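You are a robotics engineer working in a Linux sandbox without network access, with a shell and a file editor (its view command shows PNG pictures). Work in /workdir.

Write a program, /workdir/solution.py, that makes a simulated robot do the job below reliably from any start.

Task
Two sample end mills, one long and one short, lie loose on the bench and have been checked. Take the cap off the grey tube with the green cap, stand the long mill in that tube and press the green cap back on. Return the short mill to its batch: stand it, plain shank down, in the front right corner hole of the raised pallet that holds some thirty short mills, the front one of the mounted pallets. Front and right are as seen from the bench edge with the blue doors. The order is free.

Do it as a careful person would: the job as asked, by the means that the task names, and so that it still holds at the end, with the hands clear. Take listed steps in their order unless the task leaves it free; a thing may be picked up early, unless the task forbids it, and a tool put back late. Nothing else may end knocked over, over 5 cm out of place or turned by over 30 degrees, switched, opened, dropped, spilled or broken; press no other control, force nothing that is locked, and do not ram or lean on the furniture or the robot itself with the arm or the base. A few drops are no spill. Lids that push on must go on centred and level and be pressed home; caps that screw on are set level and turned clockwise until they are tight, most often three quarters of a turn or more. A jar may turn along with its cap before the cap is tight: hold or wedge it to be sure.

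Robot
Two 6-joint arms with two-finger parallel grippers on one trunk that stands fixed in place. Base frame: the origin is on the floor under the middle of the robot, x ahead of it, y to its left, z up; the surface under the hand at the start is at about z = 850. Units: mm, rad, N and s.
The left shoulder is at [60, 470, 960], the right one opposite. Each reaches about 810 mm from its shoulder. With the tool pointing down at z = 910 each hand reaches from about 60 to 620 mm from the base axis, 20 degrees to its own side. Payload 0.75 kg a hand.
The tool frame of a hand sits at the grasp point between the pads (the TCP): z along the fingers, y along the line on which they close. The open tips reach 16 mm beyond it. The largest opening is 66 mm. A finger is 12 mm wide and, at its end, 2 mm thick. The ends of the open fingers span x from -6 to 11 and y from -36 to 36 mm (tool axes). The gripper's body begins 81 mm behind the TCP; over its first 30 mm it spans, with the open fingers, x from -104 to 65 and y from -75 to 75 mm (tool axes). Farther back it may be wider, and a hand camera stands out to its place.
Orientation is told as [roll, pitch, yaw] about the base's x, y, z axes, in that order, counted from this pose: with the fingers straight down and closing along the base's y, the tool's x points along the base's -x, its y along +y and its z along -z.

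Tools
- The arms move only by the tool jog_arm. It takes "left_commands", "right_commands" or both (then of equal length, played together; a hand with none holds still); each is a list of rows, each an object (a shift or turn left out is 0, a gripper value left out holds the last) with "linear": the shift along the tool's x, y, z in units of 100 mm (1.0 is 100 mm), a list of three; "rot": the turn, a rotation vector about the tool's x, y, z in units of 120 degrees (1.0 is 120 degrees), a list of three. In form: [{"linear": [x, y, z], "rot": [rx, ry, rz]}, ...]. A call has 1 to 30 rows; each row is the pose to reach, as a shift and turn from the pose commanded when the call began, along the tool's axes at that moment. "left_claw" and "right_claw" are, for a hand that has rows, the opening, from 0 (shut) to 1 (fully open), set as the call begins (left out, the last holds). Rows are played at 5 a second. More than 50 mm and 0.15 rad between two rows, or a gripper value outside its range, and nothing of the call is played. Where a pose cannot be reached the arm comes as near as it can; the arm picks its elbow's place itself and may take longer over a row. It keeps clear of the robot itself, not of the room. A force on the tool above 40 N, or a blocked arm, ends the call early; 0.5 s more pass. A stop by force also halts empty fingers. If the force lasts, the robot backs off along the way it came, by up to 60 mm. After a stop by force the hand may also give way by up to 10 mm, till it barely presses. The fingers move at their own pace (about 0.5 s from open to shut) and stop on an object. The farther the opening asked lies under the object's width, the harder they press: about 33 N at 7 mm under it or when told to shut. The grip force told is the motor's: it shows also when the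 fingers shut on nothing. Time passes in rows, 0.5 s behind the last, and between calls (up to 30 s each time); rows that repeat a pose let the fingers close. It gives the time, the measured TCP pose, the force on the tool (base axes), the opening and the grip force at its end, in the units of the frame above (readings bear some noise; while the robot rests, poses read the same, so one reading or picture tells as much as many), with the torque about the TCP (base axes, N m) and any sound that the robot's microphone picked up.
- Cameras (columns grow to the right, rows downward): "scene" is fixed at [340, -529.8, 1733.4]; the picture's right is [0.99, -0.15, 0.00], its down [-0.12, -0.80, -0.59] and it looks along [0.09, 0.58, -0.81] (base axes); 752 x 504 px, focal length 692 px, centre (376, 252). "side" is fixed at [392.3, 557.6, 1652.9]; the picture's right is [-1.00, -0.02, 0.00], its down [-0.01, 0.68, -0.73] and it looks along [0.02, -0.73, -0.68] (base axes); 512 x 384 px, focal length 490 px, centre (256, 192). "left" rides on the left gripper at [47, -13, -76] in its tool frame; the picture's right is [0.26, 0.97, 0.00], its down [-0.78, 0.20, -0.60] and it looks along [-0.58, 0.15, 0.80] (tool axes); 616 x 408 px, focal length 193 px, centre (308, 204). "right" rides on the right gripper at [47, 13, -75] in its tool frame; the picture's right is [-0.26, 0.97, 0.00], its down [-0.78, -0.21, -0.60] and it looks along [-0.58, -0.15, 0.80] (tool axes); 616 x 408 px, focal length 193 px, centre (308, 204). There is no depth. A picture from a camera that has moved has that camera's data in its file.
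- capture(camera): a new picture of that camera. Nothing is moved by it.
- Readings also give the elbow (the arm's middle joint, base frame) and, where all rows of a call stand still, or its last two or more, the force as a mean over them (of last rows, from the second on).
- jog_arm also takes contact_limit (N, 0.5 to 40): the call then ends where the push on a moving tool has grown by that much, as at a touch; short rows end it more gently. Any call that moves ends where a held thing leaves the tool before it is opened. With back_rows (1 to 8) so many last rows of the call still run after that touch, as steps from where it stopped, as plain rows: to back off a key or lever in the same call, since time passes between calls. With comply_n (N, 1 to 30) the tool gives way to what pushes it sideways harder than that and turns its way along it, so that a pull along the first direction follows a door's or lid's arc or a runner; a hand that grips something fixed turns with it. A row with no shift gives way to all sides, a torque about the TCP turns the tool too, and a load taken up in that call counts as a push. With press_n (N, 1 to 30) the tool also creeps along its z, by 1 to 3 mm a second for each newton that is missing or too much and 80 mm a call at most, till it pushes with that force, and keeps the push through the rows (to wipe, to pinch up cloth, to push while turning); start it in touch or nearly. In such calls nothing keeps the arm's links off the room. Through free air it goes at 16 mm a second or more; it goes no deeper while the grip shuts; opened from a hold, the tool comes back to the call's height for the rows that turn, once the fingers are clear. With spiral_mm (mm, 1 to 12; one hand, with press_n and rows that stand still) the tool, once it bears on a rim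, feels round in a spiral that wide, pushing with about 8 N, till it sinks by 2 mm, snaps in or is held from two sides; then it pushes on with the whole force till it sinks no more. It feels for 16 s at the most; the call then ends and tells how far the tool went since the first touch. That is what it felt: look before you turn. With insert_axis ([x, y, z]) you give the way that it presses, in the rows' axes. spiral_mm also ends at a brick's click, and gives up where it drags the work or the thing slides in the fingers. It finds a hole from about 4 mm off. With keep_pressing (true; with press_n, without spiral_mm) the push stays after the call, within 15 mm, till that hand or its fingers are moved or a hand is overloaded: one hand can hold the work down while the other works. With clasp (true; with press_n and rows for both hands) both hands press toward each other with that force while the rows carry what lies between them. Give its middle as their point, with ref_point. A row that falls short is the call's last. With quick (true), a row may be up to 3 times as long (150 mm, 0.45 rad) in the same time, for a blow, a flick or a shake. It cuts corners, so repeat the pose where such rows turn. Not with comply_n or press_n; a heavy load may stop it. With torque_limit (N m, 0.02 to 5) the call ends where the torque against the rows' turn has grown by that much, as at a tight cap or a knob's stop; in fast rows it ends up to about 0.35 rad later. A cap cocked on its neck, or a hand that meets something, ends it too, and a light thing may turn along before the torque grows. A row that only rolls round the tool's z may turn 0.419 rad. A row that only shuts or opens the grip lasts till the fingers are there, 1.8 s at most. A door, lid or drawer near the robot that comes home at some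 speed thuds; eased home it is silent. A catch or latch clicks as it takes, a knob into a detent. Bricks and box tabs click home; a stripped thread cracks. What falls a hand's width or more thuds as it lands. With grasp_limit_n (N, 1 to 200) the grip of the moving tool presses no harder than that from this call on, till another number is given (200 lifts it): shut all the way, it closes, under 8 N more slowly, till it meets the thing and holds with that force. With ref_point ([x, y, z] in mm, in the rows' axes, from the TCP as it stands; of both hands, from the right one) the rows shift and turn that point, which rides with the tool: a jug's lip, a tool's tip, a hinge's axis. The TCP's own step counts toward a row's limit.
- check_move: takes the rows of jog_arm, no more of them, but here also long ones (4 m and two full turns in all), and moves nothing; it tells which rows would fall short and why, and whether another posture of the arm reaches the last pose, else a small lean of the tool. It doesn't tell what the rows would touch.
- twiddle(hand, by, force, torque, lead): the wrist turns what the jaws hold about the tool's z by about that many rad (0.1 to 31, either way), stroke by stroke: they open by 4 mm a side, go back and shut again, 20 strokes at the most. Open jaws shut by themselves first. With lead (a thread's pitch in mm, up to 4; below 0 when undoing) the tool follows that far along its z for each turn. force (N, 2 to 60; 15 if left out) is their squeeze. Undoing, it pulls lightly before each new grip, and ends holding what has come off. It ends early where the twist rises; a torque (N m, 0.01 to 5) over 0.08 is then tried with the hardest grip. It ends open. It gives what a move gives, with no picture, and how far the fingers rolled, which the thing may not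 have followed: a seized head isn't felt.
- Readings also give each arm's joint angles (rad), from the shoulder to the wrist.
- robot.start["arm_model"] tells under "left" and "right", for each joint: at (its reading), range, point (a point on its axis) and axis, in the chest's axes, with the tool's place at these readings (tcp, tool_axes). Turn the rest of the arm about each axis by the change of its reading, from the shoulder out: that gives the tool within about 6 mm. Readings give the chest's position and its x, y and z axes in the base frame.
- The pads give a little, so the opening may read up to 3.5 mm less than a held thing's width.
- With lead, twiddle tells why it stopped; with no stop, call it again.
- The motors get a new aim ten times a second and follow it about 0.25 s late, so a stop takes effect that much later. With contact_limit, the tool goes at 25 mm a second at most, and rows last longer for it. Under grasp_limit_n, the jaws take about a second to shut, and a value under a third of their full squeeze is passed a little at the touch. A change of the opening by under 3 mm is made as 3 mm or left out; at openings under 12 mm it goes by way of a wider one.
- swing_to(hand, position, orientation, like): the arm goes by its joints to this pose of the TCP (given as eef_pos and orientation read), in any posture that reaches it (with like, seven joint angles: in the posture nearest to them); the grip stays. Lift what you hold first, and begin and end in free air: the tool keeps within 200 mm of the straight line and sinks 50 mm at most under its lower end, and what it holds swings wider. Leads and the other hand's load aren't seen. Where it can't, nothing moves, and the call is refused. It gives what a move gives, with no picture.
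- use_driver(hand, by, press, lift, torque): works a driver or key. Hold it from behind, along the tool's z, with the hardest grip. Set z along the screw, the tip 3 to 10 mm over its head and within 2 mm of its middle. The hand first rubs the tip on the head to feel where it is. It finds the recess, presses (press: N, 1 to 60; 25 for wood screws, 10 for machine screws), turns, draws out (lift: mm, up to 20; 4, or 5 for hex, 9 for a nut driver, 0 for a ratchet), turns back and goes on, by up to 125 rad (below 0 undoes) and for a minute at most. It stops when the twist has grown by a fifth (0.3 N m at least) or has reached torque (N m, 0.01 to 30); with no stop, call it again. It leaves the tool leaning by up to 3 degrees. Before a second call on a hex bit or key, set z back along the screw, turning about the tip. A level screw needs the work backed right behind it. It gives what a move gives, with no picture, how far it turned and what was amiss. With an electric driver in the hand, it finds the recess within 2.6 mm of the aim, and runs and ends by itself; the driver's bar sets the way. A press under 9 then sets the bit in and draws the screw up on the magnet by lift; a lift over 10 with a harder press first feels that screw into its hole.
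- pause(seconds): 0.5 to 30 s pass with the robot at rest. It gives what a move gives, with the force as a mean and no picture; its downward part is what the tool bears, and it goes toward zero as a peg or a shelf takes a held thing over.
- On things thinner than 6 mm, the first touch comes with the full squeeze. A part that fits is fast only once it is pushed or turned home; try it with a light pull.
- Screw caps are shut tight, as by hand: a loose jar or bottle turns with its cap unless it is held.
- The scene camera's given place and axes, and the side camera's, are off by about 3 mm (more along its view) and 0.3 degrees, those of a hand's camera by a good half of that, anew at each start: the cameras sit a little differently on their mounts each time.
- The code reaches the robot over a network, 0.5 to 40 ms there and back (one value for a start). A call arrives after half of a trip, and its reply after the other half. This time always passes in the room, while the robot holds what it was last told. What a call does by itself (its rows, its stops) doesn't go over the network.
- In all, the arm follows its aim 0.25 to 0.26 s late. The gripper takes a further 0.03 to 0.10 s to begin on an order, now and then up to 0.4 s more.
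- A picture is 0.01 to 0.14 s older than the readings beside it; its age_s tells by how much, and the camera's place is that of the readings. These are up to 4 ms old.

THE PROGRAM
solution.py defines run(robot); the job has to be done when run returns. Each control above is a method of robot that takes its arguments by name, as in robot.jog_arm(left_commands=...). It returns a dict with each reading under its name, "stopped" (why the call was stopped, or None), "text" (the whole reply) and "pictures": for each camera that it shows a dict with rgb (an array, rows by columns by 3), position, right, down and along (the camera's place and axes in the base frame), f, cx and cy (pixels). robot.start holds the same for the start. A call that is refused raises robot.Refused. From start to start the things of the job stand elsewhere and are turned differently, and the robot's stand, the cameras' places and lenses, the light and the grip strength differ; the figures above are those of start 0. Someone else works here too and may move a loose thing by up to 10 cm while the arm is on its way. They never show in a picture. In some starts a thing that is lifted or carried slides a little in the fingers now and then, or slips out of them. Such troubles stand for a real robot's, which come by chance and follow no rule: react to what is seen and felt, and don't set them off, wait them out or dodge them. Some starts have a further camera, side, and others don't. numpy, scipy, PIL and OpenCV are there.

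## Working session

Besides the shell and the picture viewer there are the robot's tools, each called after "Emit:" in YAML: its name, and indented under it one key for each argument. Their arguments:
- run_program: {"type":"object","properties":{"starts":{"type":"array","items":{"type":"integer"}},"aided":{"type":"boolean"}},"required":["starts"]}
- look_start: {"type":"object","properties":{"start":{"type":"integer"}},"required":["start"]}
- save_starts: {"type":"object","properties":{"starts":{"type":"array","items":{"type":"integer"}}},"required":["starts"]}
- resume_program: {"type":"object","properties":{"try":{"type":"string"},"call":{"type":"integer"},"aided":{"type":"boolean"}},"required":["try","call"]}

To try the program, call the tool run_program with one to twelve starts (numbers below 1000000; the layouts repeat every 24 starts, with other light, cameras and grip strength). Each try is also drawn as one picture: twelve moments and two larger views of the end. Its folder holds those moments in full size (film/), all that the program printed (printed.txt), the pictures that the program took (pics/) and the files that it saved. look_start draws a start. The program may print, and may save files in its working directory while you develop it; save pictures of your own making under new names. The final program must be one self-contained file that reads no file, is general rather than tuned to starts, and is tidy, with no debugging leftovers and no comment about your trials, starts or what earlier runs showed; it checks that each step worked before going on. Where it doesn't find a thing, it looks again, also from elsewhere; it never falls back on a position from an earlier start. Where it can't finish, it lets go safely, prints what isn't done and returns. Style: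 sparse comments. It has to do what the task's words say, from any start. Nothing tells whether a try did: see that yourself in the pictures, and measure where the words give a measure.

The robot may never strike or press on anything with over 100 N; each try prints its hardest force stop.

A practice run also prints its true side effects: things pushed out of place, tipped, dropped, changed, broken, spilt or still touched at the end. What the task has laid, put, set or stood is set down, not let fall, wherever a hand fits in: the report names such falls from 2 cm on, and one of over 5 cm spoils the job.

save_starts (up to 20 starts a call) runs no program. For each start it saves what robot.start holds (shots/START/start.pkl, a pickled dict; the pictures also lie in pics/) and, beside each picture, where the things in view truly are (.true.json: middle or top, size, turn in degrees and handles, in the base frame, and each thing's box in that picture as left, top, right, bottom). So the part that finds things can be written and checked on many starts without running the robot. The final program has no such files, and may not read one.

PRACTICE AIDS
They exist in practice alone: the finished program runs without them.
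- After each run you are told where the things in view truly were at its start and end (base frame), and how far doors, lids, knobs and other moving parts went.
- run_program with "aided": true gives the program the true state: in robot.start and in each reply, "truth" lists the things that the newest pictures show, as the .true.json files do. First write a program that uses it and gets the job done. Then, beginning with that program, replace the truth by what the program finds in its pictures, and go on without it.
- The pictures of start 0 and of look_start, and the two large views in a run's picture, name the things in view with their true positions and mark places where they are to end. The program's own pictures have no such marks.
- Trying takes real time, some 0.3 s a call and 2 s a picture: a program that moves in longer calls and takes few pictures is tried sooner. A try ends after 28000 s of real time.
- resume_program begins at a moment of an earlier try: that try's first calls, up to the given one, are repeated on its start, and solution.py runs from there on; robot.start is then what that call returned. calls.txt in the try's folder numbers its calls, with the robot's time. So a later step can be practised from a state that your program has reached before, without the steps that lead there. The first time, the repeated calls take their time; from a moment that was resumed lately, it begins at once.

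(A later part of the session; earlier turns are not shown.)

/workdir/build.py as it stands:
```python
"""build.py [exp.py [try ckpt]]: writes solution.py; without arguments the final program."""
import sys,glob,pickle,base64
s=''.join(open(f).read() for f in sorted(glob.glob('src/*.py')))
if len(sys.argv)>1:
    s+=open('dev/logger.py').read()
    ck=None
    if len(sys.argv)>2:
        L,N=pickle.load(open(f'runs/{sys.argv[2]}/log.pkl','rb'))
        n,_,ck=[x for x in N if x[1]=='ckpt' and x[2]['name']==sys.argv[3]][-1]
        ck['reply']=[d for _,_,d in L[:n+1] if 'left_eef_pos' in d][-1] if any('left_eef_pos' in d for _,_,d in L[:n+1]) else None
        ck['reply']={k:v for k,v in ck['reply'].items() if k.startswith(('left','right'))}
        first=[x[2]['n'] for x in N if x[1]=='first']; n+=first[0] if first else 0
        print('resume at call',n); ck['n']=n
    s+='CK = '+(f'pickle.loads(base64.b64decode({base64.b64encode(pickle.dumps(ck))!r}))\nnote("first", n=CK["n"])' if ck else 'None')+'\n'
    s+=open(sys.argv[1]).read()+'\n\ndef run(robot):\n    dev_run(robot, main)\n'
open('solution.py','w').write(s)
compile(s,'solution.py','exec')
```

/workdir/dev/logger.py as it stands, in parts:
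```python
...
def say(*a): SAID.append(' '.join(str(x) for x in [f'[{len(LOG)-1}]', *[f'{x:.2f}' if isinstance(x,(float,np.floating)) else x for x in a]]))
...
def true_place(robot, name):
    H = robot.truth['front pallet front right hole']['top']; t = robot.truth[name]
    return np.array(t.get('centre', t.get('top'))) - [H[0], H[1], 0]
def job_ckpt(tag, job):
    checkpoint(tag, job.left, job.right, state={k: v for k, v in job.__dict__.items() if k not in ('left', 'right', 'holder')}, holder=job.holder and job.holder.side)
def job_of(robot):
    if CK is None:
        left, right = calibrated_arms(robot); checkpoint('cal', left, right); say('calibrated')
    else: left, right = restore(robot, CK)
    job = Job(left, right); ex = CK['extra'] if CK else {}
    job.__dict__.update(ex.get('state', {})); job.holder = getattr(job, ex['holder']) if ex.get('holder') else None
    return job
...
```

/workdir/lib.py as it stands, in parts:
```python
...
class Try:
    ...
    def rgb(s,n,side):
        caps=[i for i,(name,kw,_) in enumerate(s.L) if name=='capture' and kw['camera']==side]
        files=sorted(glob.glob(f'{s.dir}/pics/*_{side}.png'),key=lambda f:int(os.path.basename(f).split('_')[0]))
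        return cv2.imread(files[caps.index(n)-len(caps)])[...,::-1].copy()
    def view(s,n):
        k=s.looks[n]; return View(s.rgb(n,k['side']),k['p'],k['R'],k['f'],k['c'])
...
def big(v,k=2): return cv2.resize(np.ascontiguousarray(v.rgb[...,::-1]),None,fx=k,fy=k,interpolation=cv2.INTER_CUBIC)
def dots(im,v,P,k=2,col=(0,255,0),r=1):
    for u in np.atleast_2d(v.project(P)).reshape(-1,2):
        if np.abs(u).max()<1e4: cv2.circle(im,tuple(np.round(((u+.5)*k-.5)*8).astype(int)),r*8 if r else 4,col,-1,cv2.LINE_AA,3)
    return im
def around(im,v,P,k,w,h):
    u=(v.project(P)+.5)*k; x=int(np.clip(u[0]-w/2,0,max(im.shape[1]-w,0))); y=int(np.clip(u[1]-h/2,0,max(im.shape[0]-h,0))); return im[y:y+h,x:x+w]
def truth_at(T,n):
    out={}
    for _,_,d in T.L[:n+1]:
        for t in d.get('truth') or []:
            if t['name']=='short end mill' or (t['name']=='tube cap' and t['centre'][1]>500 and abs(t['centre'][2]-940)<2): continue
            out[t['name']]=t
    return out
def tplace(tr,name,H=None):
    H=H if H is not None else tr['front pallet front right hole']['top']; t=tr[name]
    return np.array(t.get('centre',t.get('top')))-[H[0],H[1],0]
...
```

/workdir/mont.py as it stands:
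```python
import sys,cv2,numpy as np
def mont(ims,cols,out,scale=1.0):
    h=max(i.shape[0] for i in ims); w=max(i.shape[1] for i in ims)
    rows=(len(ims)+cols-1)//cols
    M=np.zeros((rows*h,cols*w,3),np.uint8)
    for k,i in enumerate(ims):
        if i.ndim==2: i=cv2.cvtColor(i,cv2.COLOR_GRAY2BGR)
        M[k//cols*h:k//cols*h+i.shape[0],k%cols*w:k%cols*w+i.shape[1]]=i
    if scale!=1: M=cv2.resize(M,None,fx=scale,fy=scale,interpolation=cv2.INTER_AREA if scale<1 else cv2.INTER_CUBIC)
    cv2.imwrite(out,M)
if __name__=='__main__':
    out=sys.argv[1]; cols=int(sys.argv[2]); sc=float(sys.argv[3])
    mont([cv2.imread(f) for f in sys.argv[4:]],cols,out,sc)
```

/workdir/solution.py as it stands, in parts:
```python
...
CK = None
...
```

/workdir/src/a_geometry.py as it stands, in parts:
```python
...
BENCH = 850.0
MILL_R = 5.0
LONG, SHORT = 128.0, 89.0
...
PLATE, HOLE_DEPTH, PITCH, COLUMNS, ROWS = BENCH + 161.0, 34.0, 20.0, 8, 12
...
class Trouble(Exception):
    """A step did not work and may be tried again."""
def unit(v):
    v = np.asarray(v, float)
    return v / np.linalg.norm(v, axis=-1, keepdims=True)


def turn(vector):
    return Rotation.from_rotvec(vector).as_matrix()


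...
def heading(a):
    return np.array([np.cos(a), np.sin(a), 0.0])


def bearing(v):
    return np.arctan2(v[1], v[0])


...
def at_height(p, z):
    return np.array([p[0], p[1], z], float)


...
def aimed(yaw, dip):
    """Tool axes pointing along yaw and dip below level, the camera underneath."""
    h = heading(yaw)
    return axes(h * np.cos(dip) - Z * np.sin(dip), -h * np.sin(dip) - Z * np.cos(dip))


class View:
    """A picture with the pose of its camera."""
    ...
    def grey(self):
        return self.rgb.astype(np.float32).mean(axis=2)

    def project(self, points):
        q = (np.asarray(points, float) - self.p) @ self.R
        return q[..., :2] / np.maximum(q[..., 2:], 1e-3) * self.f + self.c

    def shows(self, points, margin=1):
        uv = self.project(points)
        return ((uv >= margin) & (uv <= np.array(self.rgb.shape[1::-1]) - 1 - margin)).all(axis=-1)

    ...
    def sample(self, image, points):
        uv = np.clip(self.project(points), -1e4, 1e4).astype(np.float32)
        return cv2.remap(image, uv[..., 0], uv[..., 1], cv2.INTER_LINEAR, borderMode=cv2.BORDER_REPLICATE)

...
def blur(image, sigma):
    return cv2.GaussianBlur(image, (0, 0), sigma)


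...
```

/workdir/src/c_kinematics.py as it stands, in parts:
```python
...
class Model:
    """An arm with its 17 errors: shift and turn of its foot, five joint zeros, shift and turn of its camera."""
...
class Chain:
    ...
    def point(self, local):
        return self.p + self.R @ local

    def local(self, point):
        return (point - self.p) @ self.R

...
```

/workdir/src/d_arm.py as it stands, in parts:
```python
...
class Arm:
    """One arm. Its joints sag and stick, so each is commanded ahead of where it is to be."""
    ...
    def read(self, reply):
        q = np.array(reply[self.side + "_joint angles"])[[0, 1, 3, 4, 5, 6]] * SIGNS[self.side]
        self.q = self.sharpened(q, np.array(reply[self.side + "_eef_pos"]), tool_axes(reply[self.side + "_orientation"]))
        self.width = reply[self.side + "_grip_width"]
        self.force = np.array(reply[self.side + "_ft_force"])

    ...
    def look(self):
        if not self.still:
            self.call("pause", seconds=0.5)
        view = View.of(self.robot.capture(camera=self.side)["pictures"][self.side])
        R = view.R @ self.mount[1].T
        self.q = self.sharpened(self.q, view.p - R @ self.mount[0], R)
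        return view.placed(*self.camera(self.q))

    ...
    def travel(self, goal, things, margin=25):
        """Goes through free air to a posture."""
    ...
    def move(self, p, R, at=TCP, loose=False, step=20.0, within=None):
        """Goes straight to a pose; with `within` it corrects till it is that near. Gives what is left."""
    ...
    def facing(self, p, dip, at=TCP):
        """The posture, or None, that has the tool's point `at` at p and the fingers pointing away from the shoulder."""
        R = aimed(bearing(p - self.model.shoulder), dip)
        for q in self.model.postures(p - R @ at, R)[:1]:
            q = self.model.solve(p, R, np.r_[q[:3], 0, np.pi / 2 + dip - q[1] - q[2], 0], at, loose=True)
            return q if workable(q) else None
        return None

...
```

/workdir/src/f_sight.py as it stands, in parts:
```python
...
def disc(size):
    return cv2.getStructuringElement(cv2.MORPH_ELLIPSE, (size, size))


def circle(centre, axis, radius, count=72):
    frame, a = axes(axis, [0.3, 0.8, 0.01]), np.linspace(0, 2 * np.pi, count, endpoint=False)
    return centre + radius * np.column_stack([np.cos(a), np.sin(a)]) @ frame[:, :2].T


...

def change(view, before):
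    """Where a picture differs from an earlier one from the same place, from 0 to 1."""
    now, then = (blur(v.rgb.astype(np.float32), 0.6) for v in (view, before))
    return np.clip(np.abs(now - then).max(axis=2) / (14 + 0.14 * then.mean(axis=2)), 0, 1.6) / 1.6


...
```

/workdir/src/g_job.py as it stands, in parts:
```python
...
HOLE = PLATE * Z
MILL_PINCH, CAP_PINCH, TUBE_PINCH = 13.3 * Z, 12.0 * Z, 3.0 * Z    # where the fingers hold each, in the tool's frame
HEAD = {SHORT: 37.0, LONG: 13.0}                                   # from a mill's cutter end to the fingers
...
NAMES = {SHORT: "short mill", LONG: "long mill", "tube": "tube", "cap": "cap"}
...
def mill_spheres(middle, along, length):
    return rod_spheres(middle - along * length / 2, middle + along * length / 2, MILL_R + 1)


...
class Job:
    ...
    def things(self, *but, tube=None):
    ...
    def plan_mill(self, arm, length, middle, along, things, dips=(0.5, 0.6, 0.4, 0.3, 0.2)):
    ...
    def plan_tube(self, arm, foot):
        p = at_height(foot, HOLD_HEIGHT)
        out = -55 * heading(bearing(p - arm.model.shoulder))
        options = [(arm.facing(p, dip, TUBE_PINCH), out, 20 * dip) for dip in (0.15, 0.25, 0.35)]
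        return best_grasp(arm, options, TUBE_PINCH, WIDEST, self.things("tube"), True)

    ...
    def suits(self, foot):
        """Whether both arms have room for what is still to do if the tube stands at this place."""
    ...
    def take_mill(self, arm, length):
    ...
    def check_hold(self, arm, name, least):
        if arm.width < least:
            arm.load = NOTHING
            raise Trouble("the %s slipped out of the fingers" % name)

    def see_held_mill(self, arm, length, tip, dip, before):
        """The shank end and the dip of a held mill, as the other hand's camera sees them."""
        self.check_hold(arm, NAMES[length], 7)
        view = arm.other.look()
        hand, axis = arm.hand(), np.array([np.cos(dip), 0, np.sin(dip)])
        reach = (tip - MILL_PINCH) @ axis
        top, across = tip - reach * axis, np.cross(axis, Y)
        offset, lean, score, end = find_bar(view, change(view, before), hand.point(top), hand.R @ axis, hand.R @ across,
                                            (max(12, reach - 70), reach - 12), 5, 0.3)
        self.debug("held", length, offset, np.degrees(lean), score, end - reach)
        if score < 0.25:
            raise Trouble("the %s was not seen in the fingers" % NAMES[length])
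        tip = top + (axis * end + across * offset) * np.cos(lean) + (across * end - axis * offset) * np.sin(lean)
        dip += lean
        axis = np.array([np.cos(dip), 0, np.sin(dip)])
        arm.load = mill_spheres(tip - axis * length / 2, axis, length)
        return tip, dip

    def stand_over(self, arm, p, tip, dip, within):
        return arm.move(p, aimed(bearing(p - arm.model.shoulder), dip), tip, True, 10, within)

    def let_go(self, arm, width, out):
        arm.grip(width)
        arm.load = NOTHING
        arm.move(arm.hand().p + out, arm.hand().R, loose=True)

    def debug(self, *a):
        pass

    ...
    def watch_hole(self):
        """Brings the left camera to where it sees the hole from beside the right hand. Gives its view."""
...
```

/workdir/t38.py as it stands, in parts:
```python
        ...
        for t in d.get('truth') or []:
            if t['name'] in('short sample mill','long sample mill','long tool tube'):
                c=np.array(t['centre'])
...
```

View /workdir/v/a.png

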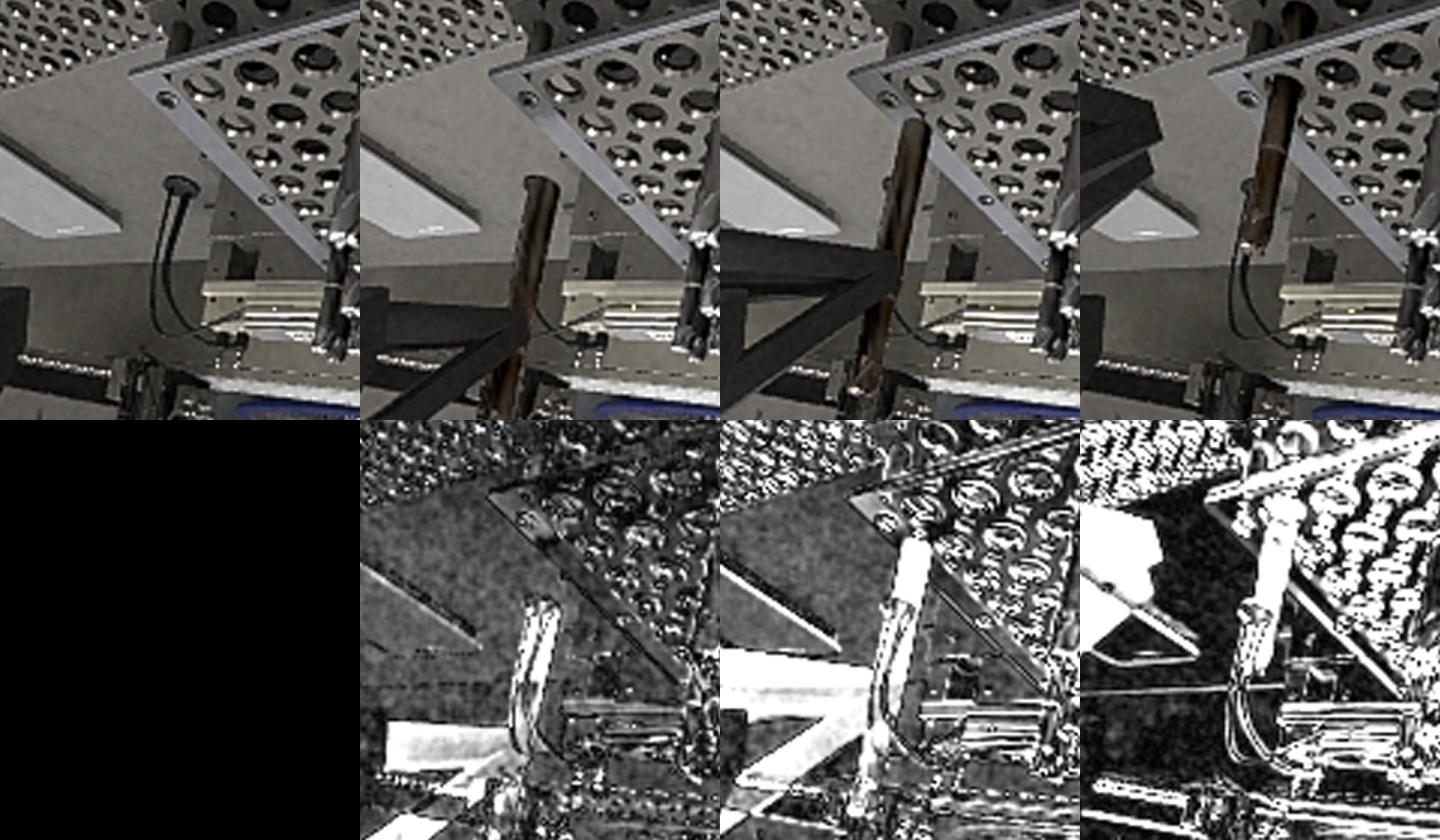

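```bash
cd /workdir && python - <<'E'
s=open('src/f_sight.py').read()
i=s.index('def change(')
s=s[:i]+'''def change(view, before, spot):
    """Where a picture differs, from 0 to 1, from an earlier one that is first laid on it round a spot."""
    now, then = (blur(v.rgb.astype(np.float32), 0.5) for v in (view, before))
    greys = [v.grey().astype(np.uint8) for v in (before, view)]
    near = cv2.circle(np.zeros_like(greys[0]), view.project(spot).astype(int).tolist(), 90, 1, -1)
    corners = cv2.goodFeaturesToTrack(greys[0], 200, 0.01, 5, mask=near)
    if corners is not None and len(corners) > 10:
        moved = cv2.calcOpticalFlowPyrLK(*greys, corners, None, winSize=(11, 11), maxLevel=1)[0]
        shift = cv2.estimateAffine2D(corners, moved, ransacReprojThreshold=0.5)[0]
        if shift is not None and np.abs(shift[:, :2] - np.eye(2)).max() < 0.04:
            then = cv2.warpAffine(then, shift, near.shape[::-1], flags=cv2.INTER_CUBIC, borderMode=cv2.BORDER_REPLICATE)
    then *= np.median((now[near > 0] + 1) / (then[near > 0] + 1), axis=0)
    doubt = 0.3 * cv2.morphologyEx(then, cv2.MORPH_GRADIENT, disc(3))
    return np.clip((np.abs(now - then) / (9 + 0.2 * then + doubt)).max(axis=2), 0, 1).astype(np.float32)


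def find_bar(view, marked, top, along, across, stretch, offsets, leans):
    """Finds a mill, marked in a picture, near the line from `top` along a direction, in its plane with `across`.
    Gives how plainly it is seen within a stretch of the line, a point of its axis near top, its direction,
    and how far it goes on from that point."""
    normal = unit(np.cross(along, top + along * np.mean(stretch) - view.p))
    side = normal * np.sign(normal @ across)

    def strip(lean, u, v):
        points = top + u[:, None, None] * (along + lean * side) + v[None, :, None] * side
        return np.where(view.shows(points), view.sample(marked, points), np.nan)
    v, k = np.arange(-offsets - 11, offsets + 11.1, 0.25), np.arange(-11, 11.1, 0.25)
    kernel = np.sign(MILL_R - np.abs(k)) * np.exp(-np.abs(np.abs(k) - MILL_R) / 3)
    kernel /= np.where(kernel > 0, kernel[kernel > 0].sum(), -kernel[kernel < 0].sum())
    found = []
    for lean in np.arange(-leans, leans + 0.001, 0.005):
        rows = strip(lean, np.arange(*stretch, 1.0), v)
        score = np.convolve(np.nansum(rows, axis=0) / len(rows), kernel, "valid")
        found.append((score.max(), v[len(k) // 2 + score.argmax()], lean))
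    score, offset, lean = max(found)
    u = np.arange(np.mean(stretch), stretch[1] + 40, 0.25)
    inside = np.nan_to_num(strip(lean, u, offset + np.arange(-3.5, 3.6, 0.5)), nan=1).mean(axis=1)
    end = u[np.cumsum(inside - 0.55).argmax()]
    way = along + lean * across / (across @ side)
    rounding = MILL_R * abs(np.tan(np.arcsin(unit(top + along * end - view.p) @ along)))
    return score, top + offset * across / (across @ side), unit(way), end * np.linalg.norm(way) - 0.8 * rounding
'''
open('src/f_sight.py','w').write(s)
E
cat > t40.py <<'E'
from lib import *
np.set_printoptions(precision=2,suppress=True,linewidth=220)
ims=[];ds=[]
for nm,b,ns,name,L in (('014_start6',149,(155,162,172,185,192),'short sample mill',89),('014_start6',278,(287,292),'long sample mill',128)):
  T=Try(nm); B=T.view(b)
  for n in ns:
    v=T.view(n); k=T.looks[n]; tr=truth_at(T,n); c=tplace(tr,name); p,R,_=k['other']
    pinch=p+R@MILL_PINCH; across=np.cross(Z,R[:,1]); reach=L-HEAD[L]
    if n==192: top,al,st=HOLE+8*Z,Z,(0,36)
    else: top,al,st=pinch,-Z,(max(12,reach-70),reach-12)
    t0=time.time(); ch=change(v,B,top+al*30); sc,q,way,end=find_bar(v,ch,top,al,across,st,5,0.3)
    tip=q+way*end
    print(n,f'{sc:.2f}','tip',tip,'way',np.degrees(way@across),'true c',c,tr[name]['tilt'],tr[name]['foot_top_z'],'est c',tip-way*L/2,f'{time.time()-t0:.2f}')
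    im=big(v,4); dots(im,v,np.linspace(q,tip,12),4,(0,0,255),2); ims.append(around(im,v,top+al*30,4,360,520))
    v.rgb=np.dstack([(ch*255).astype(np.uint8)]*3); ds.append(around(big(v,4),v,top+al*30,4,360,520))
mont(ims+ds,7,'v/a.png',0.6)
E
python t40.py
```

```text
155 0.55 tip [   3.23   -2.66 1041.36] way -0.29244645583346285 true c [   3.   -2. 1086.] 0 [1042.0, 1131.0] est c [   3.05   -2.8  1085.86] 0.11
162 0.60 tip [  -0.01   -0.06 1016.19] way 0.2925305553660756 true c [   0.    1. 1069.] 0 [1024.0, 1113.0] est c [   0.18    0.07 1060.69] 0.10
172 0.59 tip [  -0.76   -0.11 1024.92] way 2.3437432868918697 true c [   0.    1. 1072.] 2 [1027.0, 1116.0] est c [   0.71    0.96 1069.38] 0.11
185 0.57 tip [  -0.54   -2.34 1015.33] way 2.0459185910827444 true c [   0.   -1. 1068.] 1 [1023.0, 1112.0] est c [   0.75   -1.4  1059.8 ] 0.10
192 0.66 tip [   0.21    0.15 1064.12] way 1.6228600063307514e-14 true c [   0.    1. 1021.] 0 [977.0, 1066.0] est c [   0.21    0.15 1019.62] 0.12
287 0.59 tip [-171.36  130.16 1007.43] way -0.573063132774683 true c [-171.  130. 1070.] 0 [1006.0, 1134.0] est c [-171.81  130.62 1071.42] 0.13
292 0.57 tip [-172.2   130.64 1007.17] way 1.5918066379207063e-14 true c [-171.  131. 1067.] 1 [1003.0, 1131.0] est c [-172.2   130.64 1071.17] 0.15
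```

View /workdir/v/a.png

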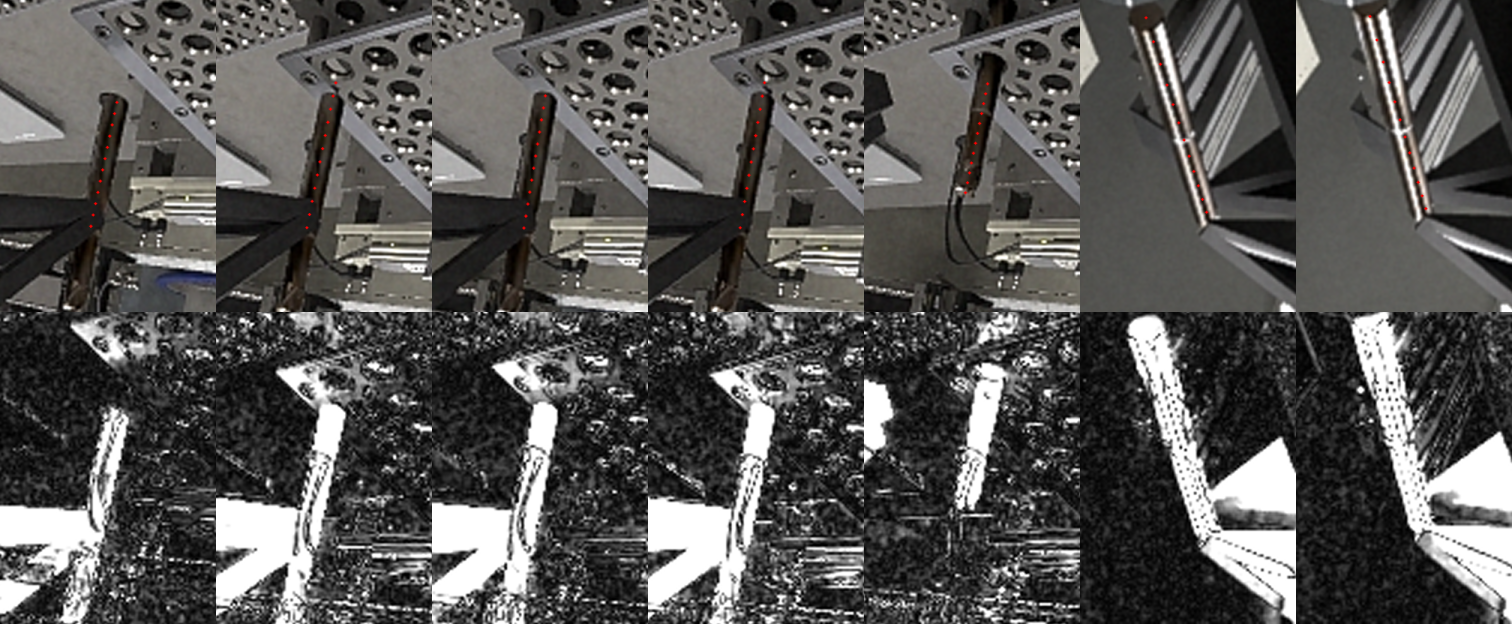

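```bash
cd /workdir && python - <<'E'
s=open('src/g_job.py').read()
i=s.index('    def see_held_mill('); j=s.index('    def let_go(')
s=s[:i]+'''    def see_held_mill(self, arm, length, tip, dip, before):
        """The shank end and the dip of a held mill, as the other hand's camera sees them."""
        self.check_hold(arm, NAMES[length], 7)
        view = arm.other.look()
        hand, axis = arm.hand(), np.array([np.cos(dip), 0, np.sin(dip)])
        reach = (tip - MILL_PINCH) @ axis
        top = hand.point(tip - reach * axis)
        score, top, way, end = find_bar(view, change(view, before, hand.point(tip)), top, hand.R @ axis,
                                        hand.R @ np.cross(axis, Y), (max(12, reach - 70), reach - 12), 5, 0.3)
        self.debug("held", length, hand.local(top + way * end) - tip, np.degrees(way @ hand.R @ np.cross(axis, Y)), score, end - reach)
        if score < 0.25:
            raise Trouble("the %s was not seen in the fingers" % NAMES[length])
        tip, axis = hand.local(top + way * end), way @ hand.R
        arm.load = mill_spheres(tip - axis * length / 2, axis, length)
        return tip, np.arctan2(axis[2], axis[0])

    def stand_over(self, arm, p, tip, dip, within=None, tilt=0):
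        yaw = bearing(p - arm.model.shoulder)
        return arm.move(p, turn(-tilt * heading(yaw)) @ aimed(yaw, dip), tip, True, 10, within)

'''+s[j:]
open('src/g_job.py','w').write(s)
E
cat > dev/x7.py <<'E'
def main(robot):
    job=job_of(robot); right=job.right
    if CK['name']=='survey':
        tip, dip = job.take_mill(right, SHORT)
        before = job.watch_hole()
        right.travel(right.facing(HOLE + 30 * Z, dip, tip), job.things(SHORT))
        job.keep=(tip,dip,before.__dict__); job_ckpt('hover',job)
    tip,dip,b=job.keep; before=View(b['rgb'],b['p'],b['R'],b['f'],b['c'])
    rad=heading(bearing(HOLE-right.model.shoulder)); u=np.cross(Z,rad)
    def tr(): t=robot.truth['short sample mill']; return true_place(robot,'short sample mill'),t['tilt'],t['foot_top_z'][0]-PLATE
    for th,er,eu in [(0.16,0,0),(0.16,2.5,0),(0.16,-2.5,0),(0.16,0,2.5),(0.16,0,-2.5),(0.16,2,2),(0.16,-2,-2),(0.16,2,-2),(0.16,-2,2),(0.25,0,0),(0.25,2.5,0),(0.25,-2.5,0),(0.25,0,2.5),(0.25,0,-2.5)]:
        job.stand_over(right,HOLE+30*Z,tip,dip)
        tip,dip=job.see_held_mill(right,SHORT,tip,dip,before)
        aim=HOLE+er*rad+eu*u
        a=job.stand_over(right,aim-3*u+8*Z,tip,dip,1,th)
        b=job.stand_over(right,aim-3*u-3*Z,tip,dip,None,th); tb=tr()
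        c=job.stand_over(right,aim+3*u-9*Z,tip,dip,None,th); tc=tr(); w=right.width
        d=job.stand_over(right,at_height(right.hand().point(tip),PLATE-14),tip,dip) if c[2]>-6 else None
        say('TRY',th,er,eu,a,b,tb[2],c,tc,w,d,tr())
        job.stand_over(right,at_height(right.hand().point(tip),PLATE+10),tip,dip)
    job.stand_over(right,HOLE+30*Z,tip,dip)
E
python build.py dev/x7.py 014_start6 survey
```

```text
resume at call 125
```

Emit:
resume_program:
  try: "014_start6"
  call: 125
  aided: true

```text
start 6: the program ran to its end; ended at 374 s after 169 calls; force stops 0; side effects: sample is still touched; picture: runs/015_start6/film.png
truly, at the start (base frame, mm): long tool tube middle [461.0, 75.0, 917.0], turned 86.0 degrees; long sample mill middle [341.0, 200.0, 855.0], turned -90.0 degrees; tube top [461.0, 75.0, 854.0], turned 86.0 degrees; short sample mill middle [361.0, -70.0, 855.0], turned -90.0 degrees; front pallet front right hole top [631.0, -57.0, 977.0], turned -90.0 degrees; tube cap middle [461.0, 75.0, 980.0], turned 86.0 degrees; short end mill middle [631.0, 43.0, 1021.0], turned 136.0 degrees; short end mill middle [631.0, 23.0, 1021.0], turned -108.0 degrees; short end mill middle [631.0, 4.0, 1021.0], turned 157.0 degrees; short end mill middle [651.0, 44.0, 1021.0], turned 82.0 degrees; short end mill middle [651.0, 23.0, 1021.0], turned 79.0 degrees; short end mill middle [651.0, 4.0, 1021.0], turned -174.0 degrees; short end mill middle [671.0, 43.0, 1021.0], turned 147.0 degrees; short end mill middle [671.0, 24.0, 1021.0], turned 44.0 degrees; short end mill middle [671.0, 4.0, 1021.0], turned -128.0 degrees; short end mill middle [691.0, 43.0, 1021.0], turned 86.0 degrees
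truly, at the end (base frame, mm): long tool tube middle [461.0, 75.0, 917.0], turned 86.0 degrees; long sample mill middle [341.0, 200.0, 855.0], turned -90.0 degrees; tube top [461.0, 75.0, 854.0], turned 86.0 degrees; short sample mill middle [630.0, -55.0, 1084.0], turned 136.0 degrees; front pallet front right hole top [631.0, -56.0, 977.0], turned -90.0 degrees; short end mill middle [631.0, 4.0, 1021.0], turned 157.0 degrees; short end mill middle [651.0, 4.0, 1021.0], turned -174.0 degrees; short end mill middle [671.0, 4.0, 1021.0], turned -128.0 degrees; short end mill middle [691.0, -17.0, 1021.0], turned 159.0 degrees; short end mill middle [631.0, 23.0, 1021.0], turned -108.0 degrees; short end mill middle [651.0, 23.0, 1021.0], turned 79.0 degrees; short end mill middle [691.0, 3.0, 1021.0], turned -148.0 degrees; short end mill middle [671.0, 24.0, 1021.0], turned 44.0 degrees; short end mill middle [711.0, -16.0, 1021.0], turned 13.0 degrees; short end mill middle [631.0, 43.0, 1021.0], turned 136.0 degrees; short end mill middle [651.0, 44.0, 1021.0], turned 82.0 degrees
truly, parts that move: measure key slides from 0 (shut) to 4 (open) mm: -0 at the start, -0 to -0 on the way, -0 at the end; gauge probe slides from 0 (shut) to 80 (open) mm: 0 at the start, 0 to 0 on the way, 0 at the end
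```

```bash
cd /workdir && sed 's/array//g' runs/015_start6/said.txt | cut -c1-200
```

```text
[31] held 89.00 [ 1.1 -0.   0.6] 0.00 0.60 1.28
[36] TRY 0.16 0 0 [-0.3  0.7  1.1] [ 0.1  0.1 -2. ] 0.00 [-4.3  1.3 -7.9] (([  -4.,    6., 1055.]), 10, 0.0) 8.80 None (([  -4.,    6., 1055.]), 10, 0.0)
[40] held 89.00 [ 0.2 -0.  -1.1] -1.17 0.60 -0.36
[43] TRY 0.16 2.50 0 [-0.9  0.3  1.3] [-0.6  0.2 -2.8] 0.00 [-4.9  3.6 -8.7] (([  -1.,    6., 1056.]), 10, 0.0) 8.80 None (([  -1.,    6., 1056.]), 10, 0.0)
[47] held 89.00 [-0.2 -0.  -0.1] 0.88 0.59 -0.22
[52] TRY 0.16 -2.50 0 [0.  0.6 0.7] [-2.  -0.8 -2.4] 0.00 [-4.5  2.6 -8.1] (([  -5.,    4., 1055.]), 11, 0.0) 8.80 None (([  -5.,    4., 1055.]), 11, 0.0)
[56] held 89.00 [ 0.5  0.  -1. ] -2.05 0.58 -0.01
[61] TRY 0.16 0 2.50 [ 0.8 -0.4  0.8] [-1.  -1.7 -3.3] 1.00 [-5.1  1.8 -9.1] (([  -4.,    8., 1057.]), 10, 1.0) 8.80 None (([  -4.,    8., 1057.]), 10, 1.0)
[65] held 89.00 [0.4 0.  0.6] 0.88 0.58 0.63
[68] TRY 0.16 0 -2.50 [-0.4  0.7 -0.3] [-0.9 -0.8 -2.1] 0.00 [-4.2  1.8 -8.1] (([  -2.,    4., 1056.]), 10, 0.0) 8.80 None (([  -2.,    4., 1056.]), 10, 0.0)
[72] held 89.00 [-0.3 -0.  -0.8] -0.29 0.57 -0.66
[79] TRY 0.16 2 2 [ 1.6 -0.7  2. ] [-0.3 -1.6 -3.2] 1.00 [-4.1  1.1 -9.3] (([  -3.,   10., 1057.]), 10, 1.0) 8.80 None (([  -3.,   10., 1057.]), 10, 1.0)
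[83] held 89.00 [-0.1 -0.   0.6] 0.59 0.57 0.16
[90] TRY 0.16 -2 -2 [-0.9 -0.3  0. ] [ 0.  -0.6 -2.4] 0.00 [-3.9  0.8 -8. ] (([  -4.,    5., 1055.]), 10, -1.0) 8.80 None (([  -4.,    5., 1055.]), 10, -1.0)
[94] held 89.00 [ 1.  -0.  -1.1] -2.35 0.53 0.49
[101] TRY 0.16 2 -2 [ 1.7 -0.4  0.5] [ 0.3 -1.5 -2.2] 0.00 [-4.7  0.7 -8.3] (([  -1.,    7., 1056.]), 10, 0.0) 8.80 None (([  -1.,    7., 1056.]), 10, 0.0)
[105] held 89.00 [ 0.4  0.  -2.3] -3.54 0.60 -0.55
[113] TRY 0.16 -2 2 [0.1 0.7 0.4] [-0.7  0.1 -3.2] 1.00 [-3.9  5.4  0.3] (([  -6.,    4., 1047.]), 11, -9.0) 8.80 [ 0.4 -0.8  2.8] (([  -2.,   -1., 1040.]), 3, -16.0)
[117] held 89.00 [-0.8  0.   1.4] 1.76 0.50 -0.19
[124] TRY 0.25 0 0 [ 2.  -2.2  0.6] [-0.8 -2.9 -3.9] 1.00 [-3.7  0.7 -9.7] (([  -7.,   10., 1056.]), 16, 1.0) 8.80 None (([  -7.,   10., 1056.]), 16, 1.0)
[128] held 89.00 [-0.  -0.   0.6] 1.48 0.56 0.22
[135] TRY 0.25 2.50 0 [-1.   0.  -5.3] [-0.4 -1.2 -3. ] 0.00 [-4.6  2.5 -8.5] (([  -4.,   11., 1055.]), 16, 0.0) 8.80 None (([  -4.,   11., 1055.]), 16, 0.0)
[139] held 89.00 [ 0.5 -0.  -1.6] -2.36 0.59 -0.13
[145] TRY 0.25 -2.50 0 [-0.8  0.3 -1.7] [-0.9 -1.9  1.7] -5.00 [-4.1  3.4 -2.1] (([  -8.,    7., 1048.]), 15, -7.0) 8.80 [ 0.6 -1.   1.8] (([  -1.,   -1., 1041.]), 2, -15.0)
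[149] held 89.00 [ 0.5 -0.   1.4] 1.48 0.53 1.03
[156] TRY 0.25 0 2.50 [ 0.9 -0.2 -0.2] [-0.7  0.6  2.4] -5.00 [-5.2  5.2 -2.7] (([  -6.,    9., 1050.]), 16, -5.0) 8.80 [ 0.5 -0.7  1.8] (([   1.,    0., 1042.]), 1, -13.0)
[160] held 89.00 [-0.8  0.  -0.9] -0.88 0.53 -1.08
[167] TRY 0.25 0 -2.50 [-0.4 -0.9 -2.8] [-1.6 -1.7 -3.2] 0.00 [-3.4  0.1 -8.5] (([  -6.,    9., 1055.]), 15, -1.0) 8.80 None (([  -6.,    9., 1055.]), 15, -1.0)
```

```bash
cd /workdir && python - <<'E'
s=open('dev/x7.py').read()
i=s.index('    for th,er,eu in'); 
s=s[:i]+'''    for th,er,eu in [(th,er,eu) for th in (0.18,0.3) for er,eu in [(0,0),(2.5,0),(-2.5,0),(0,2.5),(0,-2.5),(2,-2),(-2,-2)]]:
        job.stand_over(right,HOLE+30*Z,tip,dip)
        tip,dip=job.see_held_mill(right,SHORT,tip,dip,before)
        aim=HOLE+er*rad+eu*u
        a=job.stand_over(right,aim-3*u+8*Z,tip,dip,1,th)
        b=job.stand_over(right,aim-3*u-2*Z,tip,dip,None,th); tb=tr()
        c=job.stand_over(right,aim+11*u-5*Z-1.5*rad,tip,dip,None,th); tc=tr(); w=right.width
        e=job.stand_over(right,aim+5*u-11*Z-1.5*rad,tip,dip,None,th*0.7); te=tr()
        d=job.stand_over(right,at_height(right.hand().point(tip),PLATE-16),tip,dip) if e[2]>-6 else None
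        F=np.array([rad,u,Z])
        say('TRY',th,er,eu,'b',F@b,tb[2],'c',F@c,F@tc[0],tc[1:],w,'e',F@e,te[2],'d',d,tr()[1:])
        job.stand_over(right,at_height(right.hand().point(tip),PLATE+10),tip,dip)
    job.stand_over(right,HOLE+30*Z,tip,dip)
'''
open('dev/x7.py','w').write(s)
E
python build.py dev/x7.py 015_start6 hover
```

```text
resume at call 153
```

Emit:
resume_program:
  try: "015_start6"
  call: 153
  aided: true

```text
start 6: the program ran to its end; ended at 267 s after 62 calls; force stops 0; side effects: sample is still touched; picture: runs/016_start6/film.png
truly, at the start (base frame, mm): long tool tube middle [461.0, 75.0, 917.0], turned 86.0 degrees; long sample mill middle [341.0, 200.0, 855.0], turned -90.0 degrees; tube top [461.0, 75.0, 854.0], turned 86.0 degrees; short sample mill middle [361.0, -70.0, 855.0], turned -90.0 degrees; front pallet front right hole top [631.0, -57.0, 977.0], turned -90.0 degrees; tube cap middle [461.0, 75.0, 980.0], turned 86.0 degrees; short end mill middle [631.0, 43.0, 1021.0], turned 136.0 degrees; short end mill middle [631.0, 23.0, 1021.0], turned -108.0 degrees; short end mill middle [631.0, 4.0, 1021.0], turned 157.0 degrees; short end mill middle [651.0, 44.0, 1021.0], turned 82.0 degrees; short end mill middle [651.0, 23.0, 1021.0], turned 79.0 degrees; short end mill middle [651.0, 4.0, 1021.0], turned -174.0 degrees; short end mill middle [671.0, 43.0, 1021.0], turned 147.0 degrees; short end mill middle [671.0, 24.0, 1021.0], turned 44.0 degrees; short end mill middle [671.0, 4.0, 1021.0], turned -128.0 degrees; short end mill middle [691.0, 43.0, 1021.0], turned 86.0 degrees
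truly, at the end (base frame, mm): long tool tube middle [461.0, 75.0, 917.0], turned 86.0 degrees; long sample mill middle [341.0, 200.0, 855.0], turned -90.0 degrees; tube top [461.0, 75.0, 854.0], turned 86.0 degrees; short sample mill middle [629.0, -55.0, 1069.0], turned 111.0 degrees; front pallet front right hole top [631.0, -56.0, 977.0], turned -90.0 degrees; short end mill middle [631.0, 4.0, 1021.0], turned 157.0 degrees; short end mill middle [651.0, 4.0, 1021.0], turned -174.0 degrees; short end mill middle [671.0, 4.0, 1021.0], turned -128.0 degrees; short end mill middle [691.0, -17.0, 1021.0], turned 159.0 degrees; short end mill middle [631.0, 23.0, 1021.0], turned -108.0 degrees; short end mill middle [651.0, 23.0, 1021.0], turned 79.0 degrees; short end mill middle [691.0, 3.0, 1021.0], turned -148.0 degrees; short end mill middle [671.0, 24.0, 1021.0], turned 44.0 degrees; short end mill middle [711.0, -16.0, 1021.0], turned 13.0 degrees; short end mill middle [631.0, 43.0, 1021.0], turned 136.0 degrees; short end mill middle [651.0, 44.0, 1021.0], turned 82.0 degrees
truly, parts that move: measure key slides from 0 (shut) to 4 (open) mm: -0 at the start, -0 to -0 on the way, -0 at the end; gauge probe slides from 0 (shut) to 80 (open) mm: 0 at the start, 0 to 0 on the way, 0 at the end; pulse key slides from 0 (shut) to 4 (open) mm: -0 at the start, -0 to -0 on the way, -0 at the end
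TROUBLE out of the right arm's reach
```

```bash
cd /workdir && sed 's/array//g' runs/016_start6/said.txt | cut -c1-200
```

```text
[3] held 89.00 [ 1.1 -0.   0.6] 0.29 0.60 1.28
[11] TRY 0.18 0 0 b [-0.3  0.6 -1.6] 0.00 c [-1.1 11.1 -1.6] [  -0.7    9.2 1053. ] (12, -3.0) 8.80 e [-1.   6.3  1.9] -12.00 d [ 0.7 -0.4 -0.8] (0, -13.0)
[15] held 89.00 [-0.7 -0.   0.6] 1.17 0.58 -0.35
[20] TRY 0.18 2.50 0 b [-0.3  0.3 -1.8] 0.00 c [ 0.1 11.4 -1.6] [   0.1    8.6 1053. ] (11, -3.0) 8.80 e [ 0.7  6.1 -0.3] -10.00 d [-0.  -1.1 -0.7] (1, -14.0)
[24] held 89.00 [ 0.3 -0.   0.2] -0.29 0.57 0.35
[31] TRY 0.18 -2.50 0 b [-1.1 -0.1 -1.3] 0.00 c [ 0.4 10.9 -2.9] [  -4.3    9.3 1054. ] (13, -2.0) 8.80 e [-0.6  6.9  2.5] -13.00 d [-0.3 -1.2  1.9] (5, -17.0)
[35] held 89.00 [-3.1  0.   4.2] 5.84 0.63 -0.32
[41] TRY 0.18 0 2.50 b [0.3 1.4 2.4] -4.00 c [-0.6 13.6  0.3] [  -1.3    8.4 1050. ] (12, -6.0) 8.80 e [-0.4  8.3  0.7] -12.00 d [ 0.5 -1.3  1.6] (1, -17.0)
[45] held 89.00 [-0.8  0.   1.7] 2.04 0.57 0.38
[51] TRY 0.18 0 -2.50 b [-0.1  0.  -1.8] 0.00 c [-1.6  8.8  1.3] [   0.1    8.6 1050. ] (12, -6.0) 8.80 e [-0.   4.3  1.9] -12.00 d [ 1.1 -0.3  0.7] (1, -15.0)
[55] held 89.00 [-1.3  0.   1.7] 2.62 0.53 0.08
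[61] TRY 0.18 2 -2 b [ 0.7  0.3 -5.6] 4.00 c [0.  9.5 0.1] [   0.1    8.6 1051. ] (11, -5.0) 8.80 e [0.4 4.  1.1] -11.00 d [1.2 0.6 2.2] (1, -17.0)
[62] Traceback (most recent call last):
  File "solution.py", line 1406, in dev_run
    try: main(Logger(robot))
         ~~~~^^^^^^^^^^^^^^^
  File "solution.py", line 1436, in main
    job.stand_over(right,HOLE+30*Z,tip,dip)
    ~~~~~~~~~~~~~~^^^^^^^^^^^^^^^^^^^^^^^^^
  File "solution.py", line 1163, in stand_over
    return arm.move(p, turn(-tilt * heading(yaw)) @ aimed(yaw, dip), tip, True, 10, within)
           ~~~~~~~~^^^^^^^^^^^^^^^^^^^^^^^^^^^^^^^^^^^^^^^^^^^^^^^^^^^^^^^^^^^^^^^^^^^^^^^^
  File "solution.py", line 606, in move
    raise Trouble("out of the %s arm's reach" % self.side)
<run_path>.Trouble: out of the right arm's reach
```

```bash
cd /workdir
cat > sim.py <<'E'
from lib import *
class Fake:
    Refused=RuntimeError
    def __init__(s,n): s.start=pickle.load(open(f'/workdir/shots/{n}/start.pkl','rb'))
def truths(n):
    out={}
    for f in glob.glob(f'/workdir/shots/{n}/**/*.true.json',recursive=True):
        d=json.load(open(f)); d=d if isinstance(d,list) else d.get('things',d)
        for t in d: out.setdefault(t['name'],t)
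    return out
def fake_job(n):
    r=Fake(n); tr=truths(n); H=np.array(tr['front pallet front right hole']['top']) if 'front pallet front right hole' in tr else np.array(tr['long sample mill']['centre'])+[290,-257,0]
    H[2]=0; L,R=Arm(r,'left'),Arm(r,'right'); L.other,R.other=R,L
    for a in (L,R): a.model=Model(a.side,np.r_[-H,np.zeros(14)]); a.q=a.parked.copy()
    j=Job(L,R); j.places={'tube':at_height(np.array(tr['long tool tube']['centre'])-H,BENCH),SHORT:(np.array([-270,-13,855.]),X,9),LONG:(np.array([-290,257,855.]),X,9)}
    return j,H
E
cat > t41.py <<'E'
from sim import *
np.set_printoptions(precision=2,suppress=True,linewidth=220)
seen=set()
for n in range(24):
    j,H=fake_job(n); t0=time.time()
    g=j.plan_mill(j.right,SHORT,*j.places[SHORT][:2],j.things(SHORT)); h=j.plan_tube(j.right,j.places['tube']); 
    print(n,H[:2],j.places['tube'][:2],'suits',j.suits(j.places['tube']),'short',g and round(g.gap),'hold',h and (round(h.gap),h.q[[2,4]]),f'{time.time()-t0:.1f}s')
for n in range(24):
    j,H=fake_job(n)
    if tuple(H.round(-1)) in seen: continue
    seen.add(tuple(H.round(-1))); r=[]
    for d in (0.1,0.2,0.3,0.4,0.5,0.6):
        tip=MILL_PINCH+52*np.array([np.cos(d),0,np.sin(d)]); q=j.right.facing(HOLE+5*Z,d,tip); r.append(None if q is None else q[[2,4]])
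    print(H[:2],*r)
E
python t41.py
```

```text
0 [ 631. -157.] [-178.  208.] suits True short 33 hold (30, array([ 1.65, -0.58])) 0.1s
1 [581. -57.] [-161.   84.] suits True short 33 hold (29, array([ 1.81, -0.51])) 0.1s
2 [ 631. -157.] [-236.   91.] suits True short 33 hold (29, array([ 2.19, -0.68])) 0.1s
3 [ 631. -107.] [-235.  127.] suits True short 33 hold (29, array([ 1.9 , -0.55])) 0.1s
4 [ 631. -107.] [-264.   46.] suits True short 17 hold (23, array([ 2.26, -0.88])) 0.1s
5 [631. -57.] [-298.  158.] suits True short 33 hold (30, array([ 1.75, -0.62])) 0.1s
6 [631. -57.] [-170.  132.] suits True short 33 hold (22, array([ 1.53, -0.51])) 0.1s
7 [ 681. -107.] [-297.   90.] suits True short 13 hold (29, array([ 2.08, -0.79])) 0.1s
8 [ 581. -157.] [-269.   96.] suits True short 28 hold (29, array([ 2.36, -0.76])) 0.1s
9 [ 631. -107.] [-307.  136.] suits True short 33 hold (30, array([ 2.05, -0.77])) 0.1s
10 [ 681. -107.] [-231.  124.] suits True short 33 hold (20, array([ 1.79, -0.64])) 0.1s
11 [ 631. -107.] [-111.  108.] suits True short 33 hold (23, array([ 1.62, -0.56])) 0.1s
12 [ 631. -107.] [-203.  109.] suits True short 33 hold (29, array([ 1.88, -0.54])) 0.1s
13 [ 681. -107.] [-110.  235.] suits False short 33 hold (30, array([ 0.71, -0.1 ])) 0.1s
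14 [ 681. -107.] [-160.  162.] suits True short 33 hold (30, array([ 1.41, -0.45])) 0.1s
15 [ 581. -107.] [-125.   29.] suits True short 33 hold (27, array([ 2.08, -0.79])) 0.1s
16 [ 581. -107.] [-303.  109.] suits True short 25 hold (27, array([ 2.23, -0.86])) 0.1s
17 [631. -57.] [-188.  230.] suits True short 33 hold (30, array([ 1.08, -0.29])) 0.1s
18 [ 681. -107.] [-156.  230.] suits True short 33 hold (30, array([ 1.04, -0.27])) 0.1s
19 [631. -57.] [-120.  182.] suits True short 33 hold (30, array([ 1.09, -0.29])) 0.1s
20 [ 581. -107.] [-317.  178.] suits False short 33 hold (30, array([ 1.99, -0.75])) 0.1s
21 [ 631. -157.] [-216.  129.] suits True short 33 hold (22, array([ 2.04, -0.77])) 0.1s
22 [ 631. -107.] [-110.  120.] suits True short 33 hold (26, array([ 1.58, -0.54])) 0.2s
23 [ 631. -107.] [-190.   40.] suits True short 33 hold (29, array([ 2.07, -0.63])) 0.1s
[ 631. -157.] [ 1.62 -0.34] [ 1.58 -0.17] [ 1.51 -0.  ] [1.43 0.17] [1.34 0.35] [1.23 0.53]
[581. -57.] [ 1.56 -0.31] [ 1.51 -0.14] [1.44 0.02] [1.36 0.2 ] [1.26 0.38] [1.14 0.56]
[ 631. -107.] [ 1.5  -0.29] [ 1.45 -0.12] [1.38 0.05] [1.29 0.22] [1.19 0.4 ] [1.06 0.59]
[631. -57.] [ 1.34 -0.22] [ 1.29 -0.06] [1.21 0.12] [1.11 0.3 ] [0.99 0.48] [0.83 0.69]
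[ 681. -107.] [ 1.25 -0.18] [ 1.19 -0.02] [1.11 0.16] [1.01 0.34] [0.86 0.54] [0.66 0.76]
[ 581. -157.] [ 1.82 -0.41] [ 1.78 -0.24] [ 1.72 -0.07] [1.64 0.1 ] [1.56 0.27] [1.46 0.45]
[ 581. -107.] [ 1.7  -0.36] [ 1.65 -0.2 ] [ 1.59 -0.03] [1.52 0.14] [1.43 0.32] [1.32 0.49]
```

```bash
cd /workdir && python - <<'E'
from lib import *
T=Try('014_start6'); ims=[]
for n in (221,243,278,298,302,307,363,378):
    v=T.view(n); im=big(v,2); cv2.putText(im,str(n),(560,60),0,1.2,(0,255,255),2); ims.append(im[:620,400:850])
mont(ims,4,'v/a.png',0.8)
E
```

```text
(no output)
```

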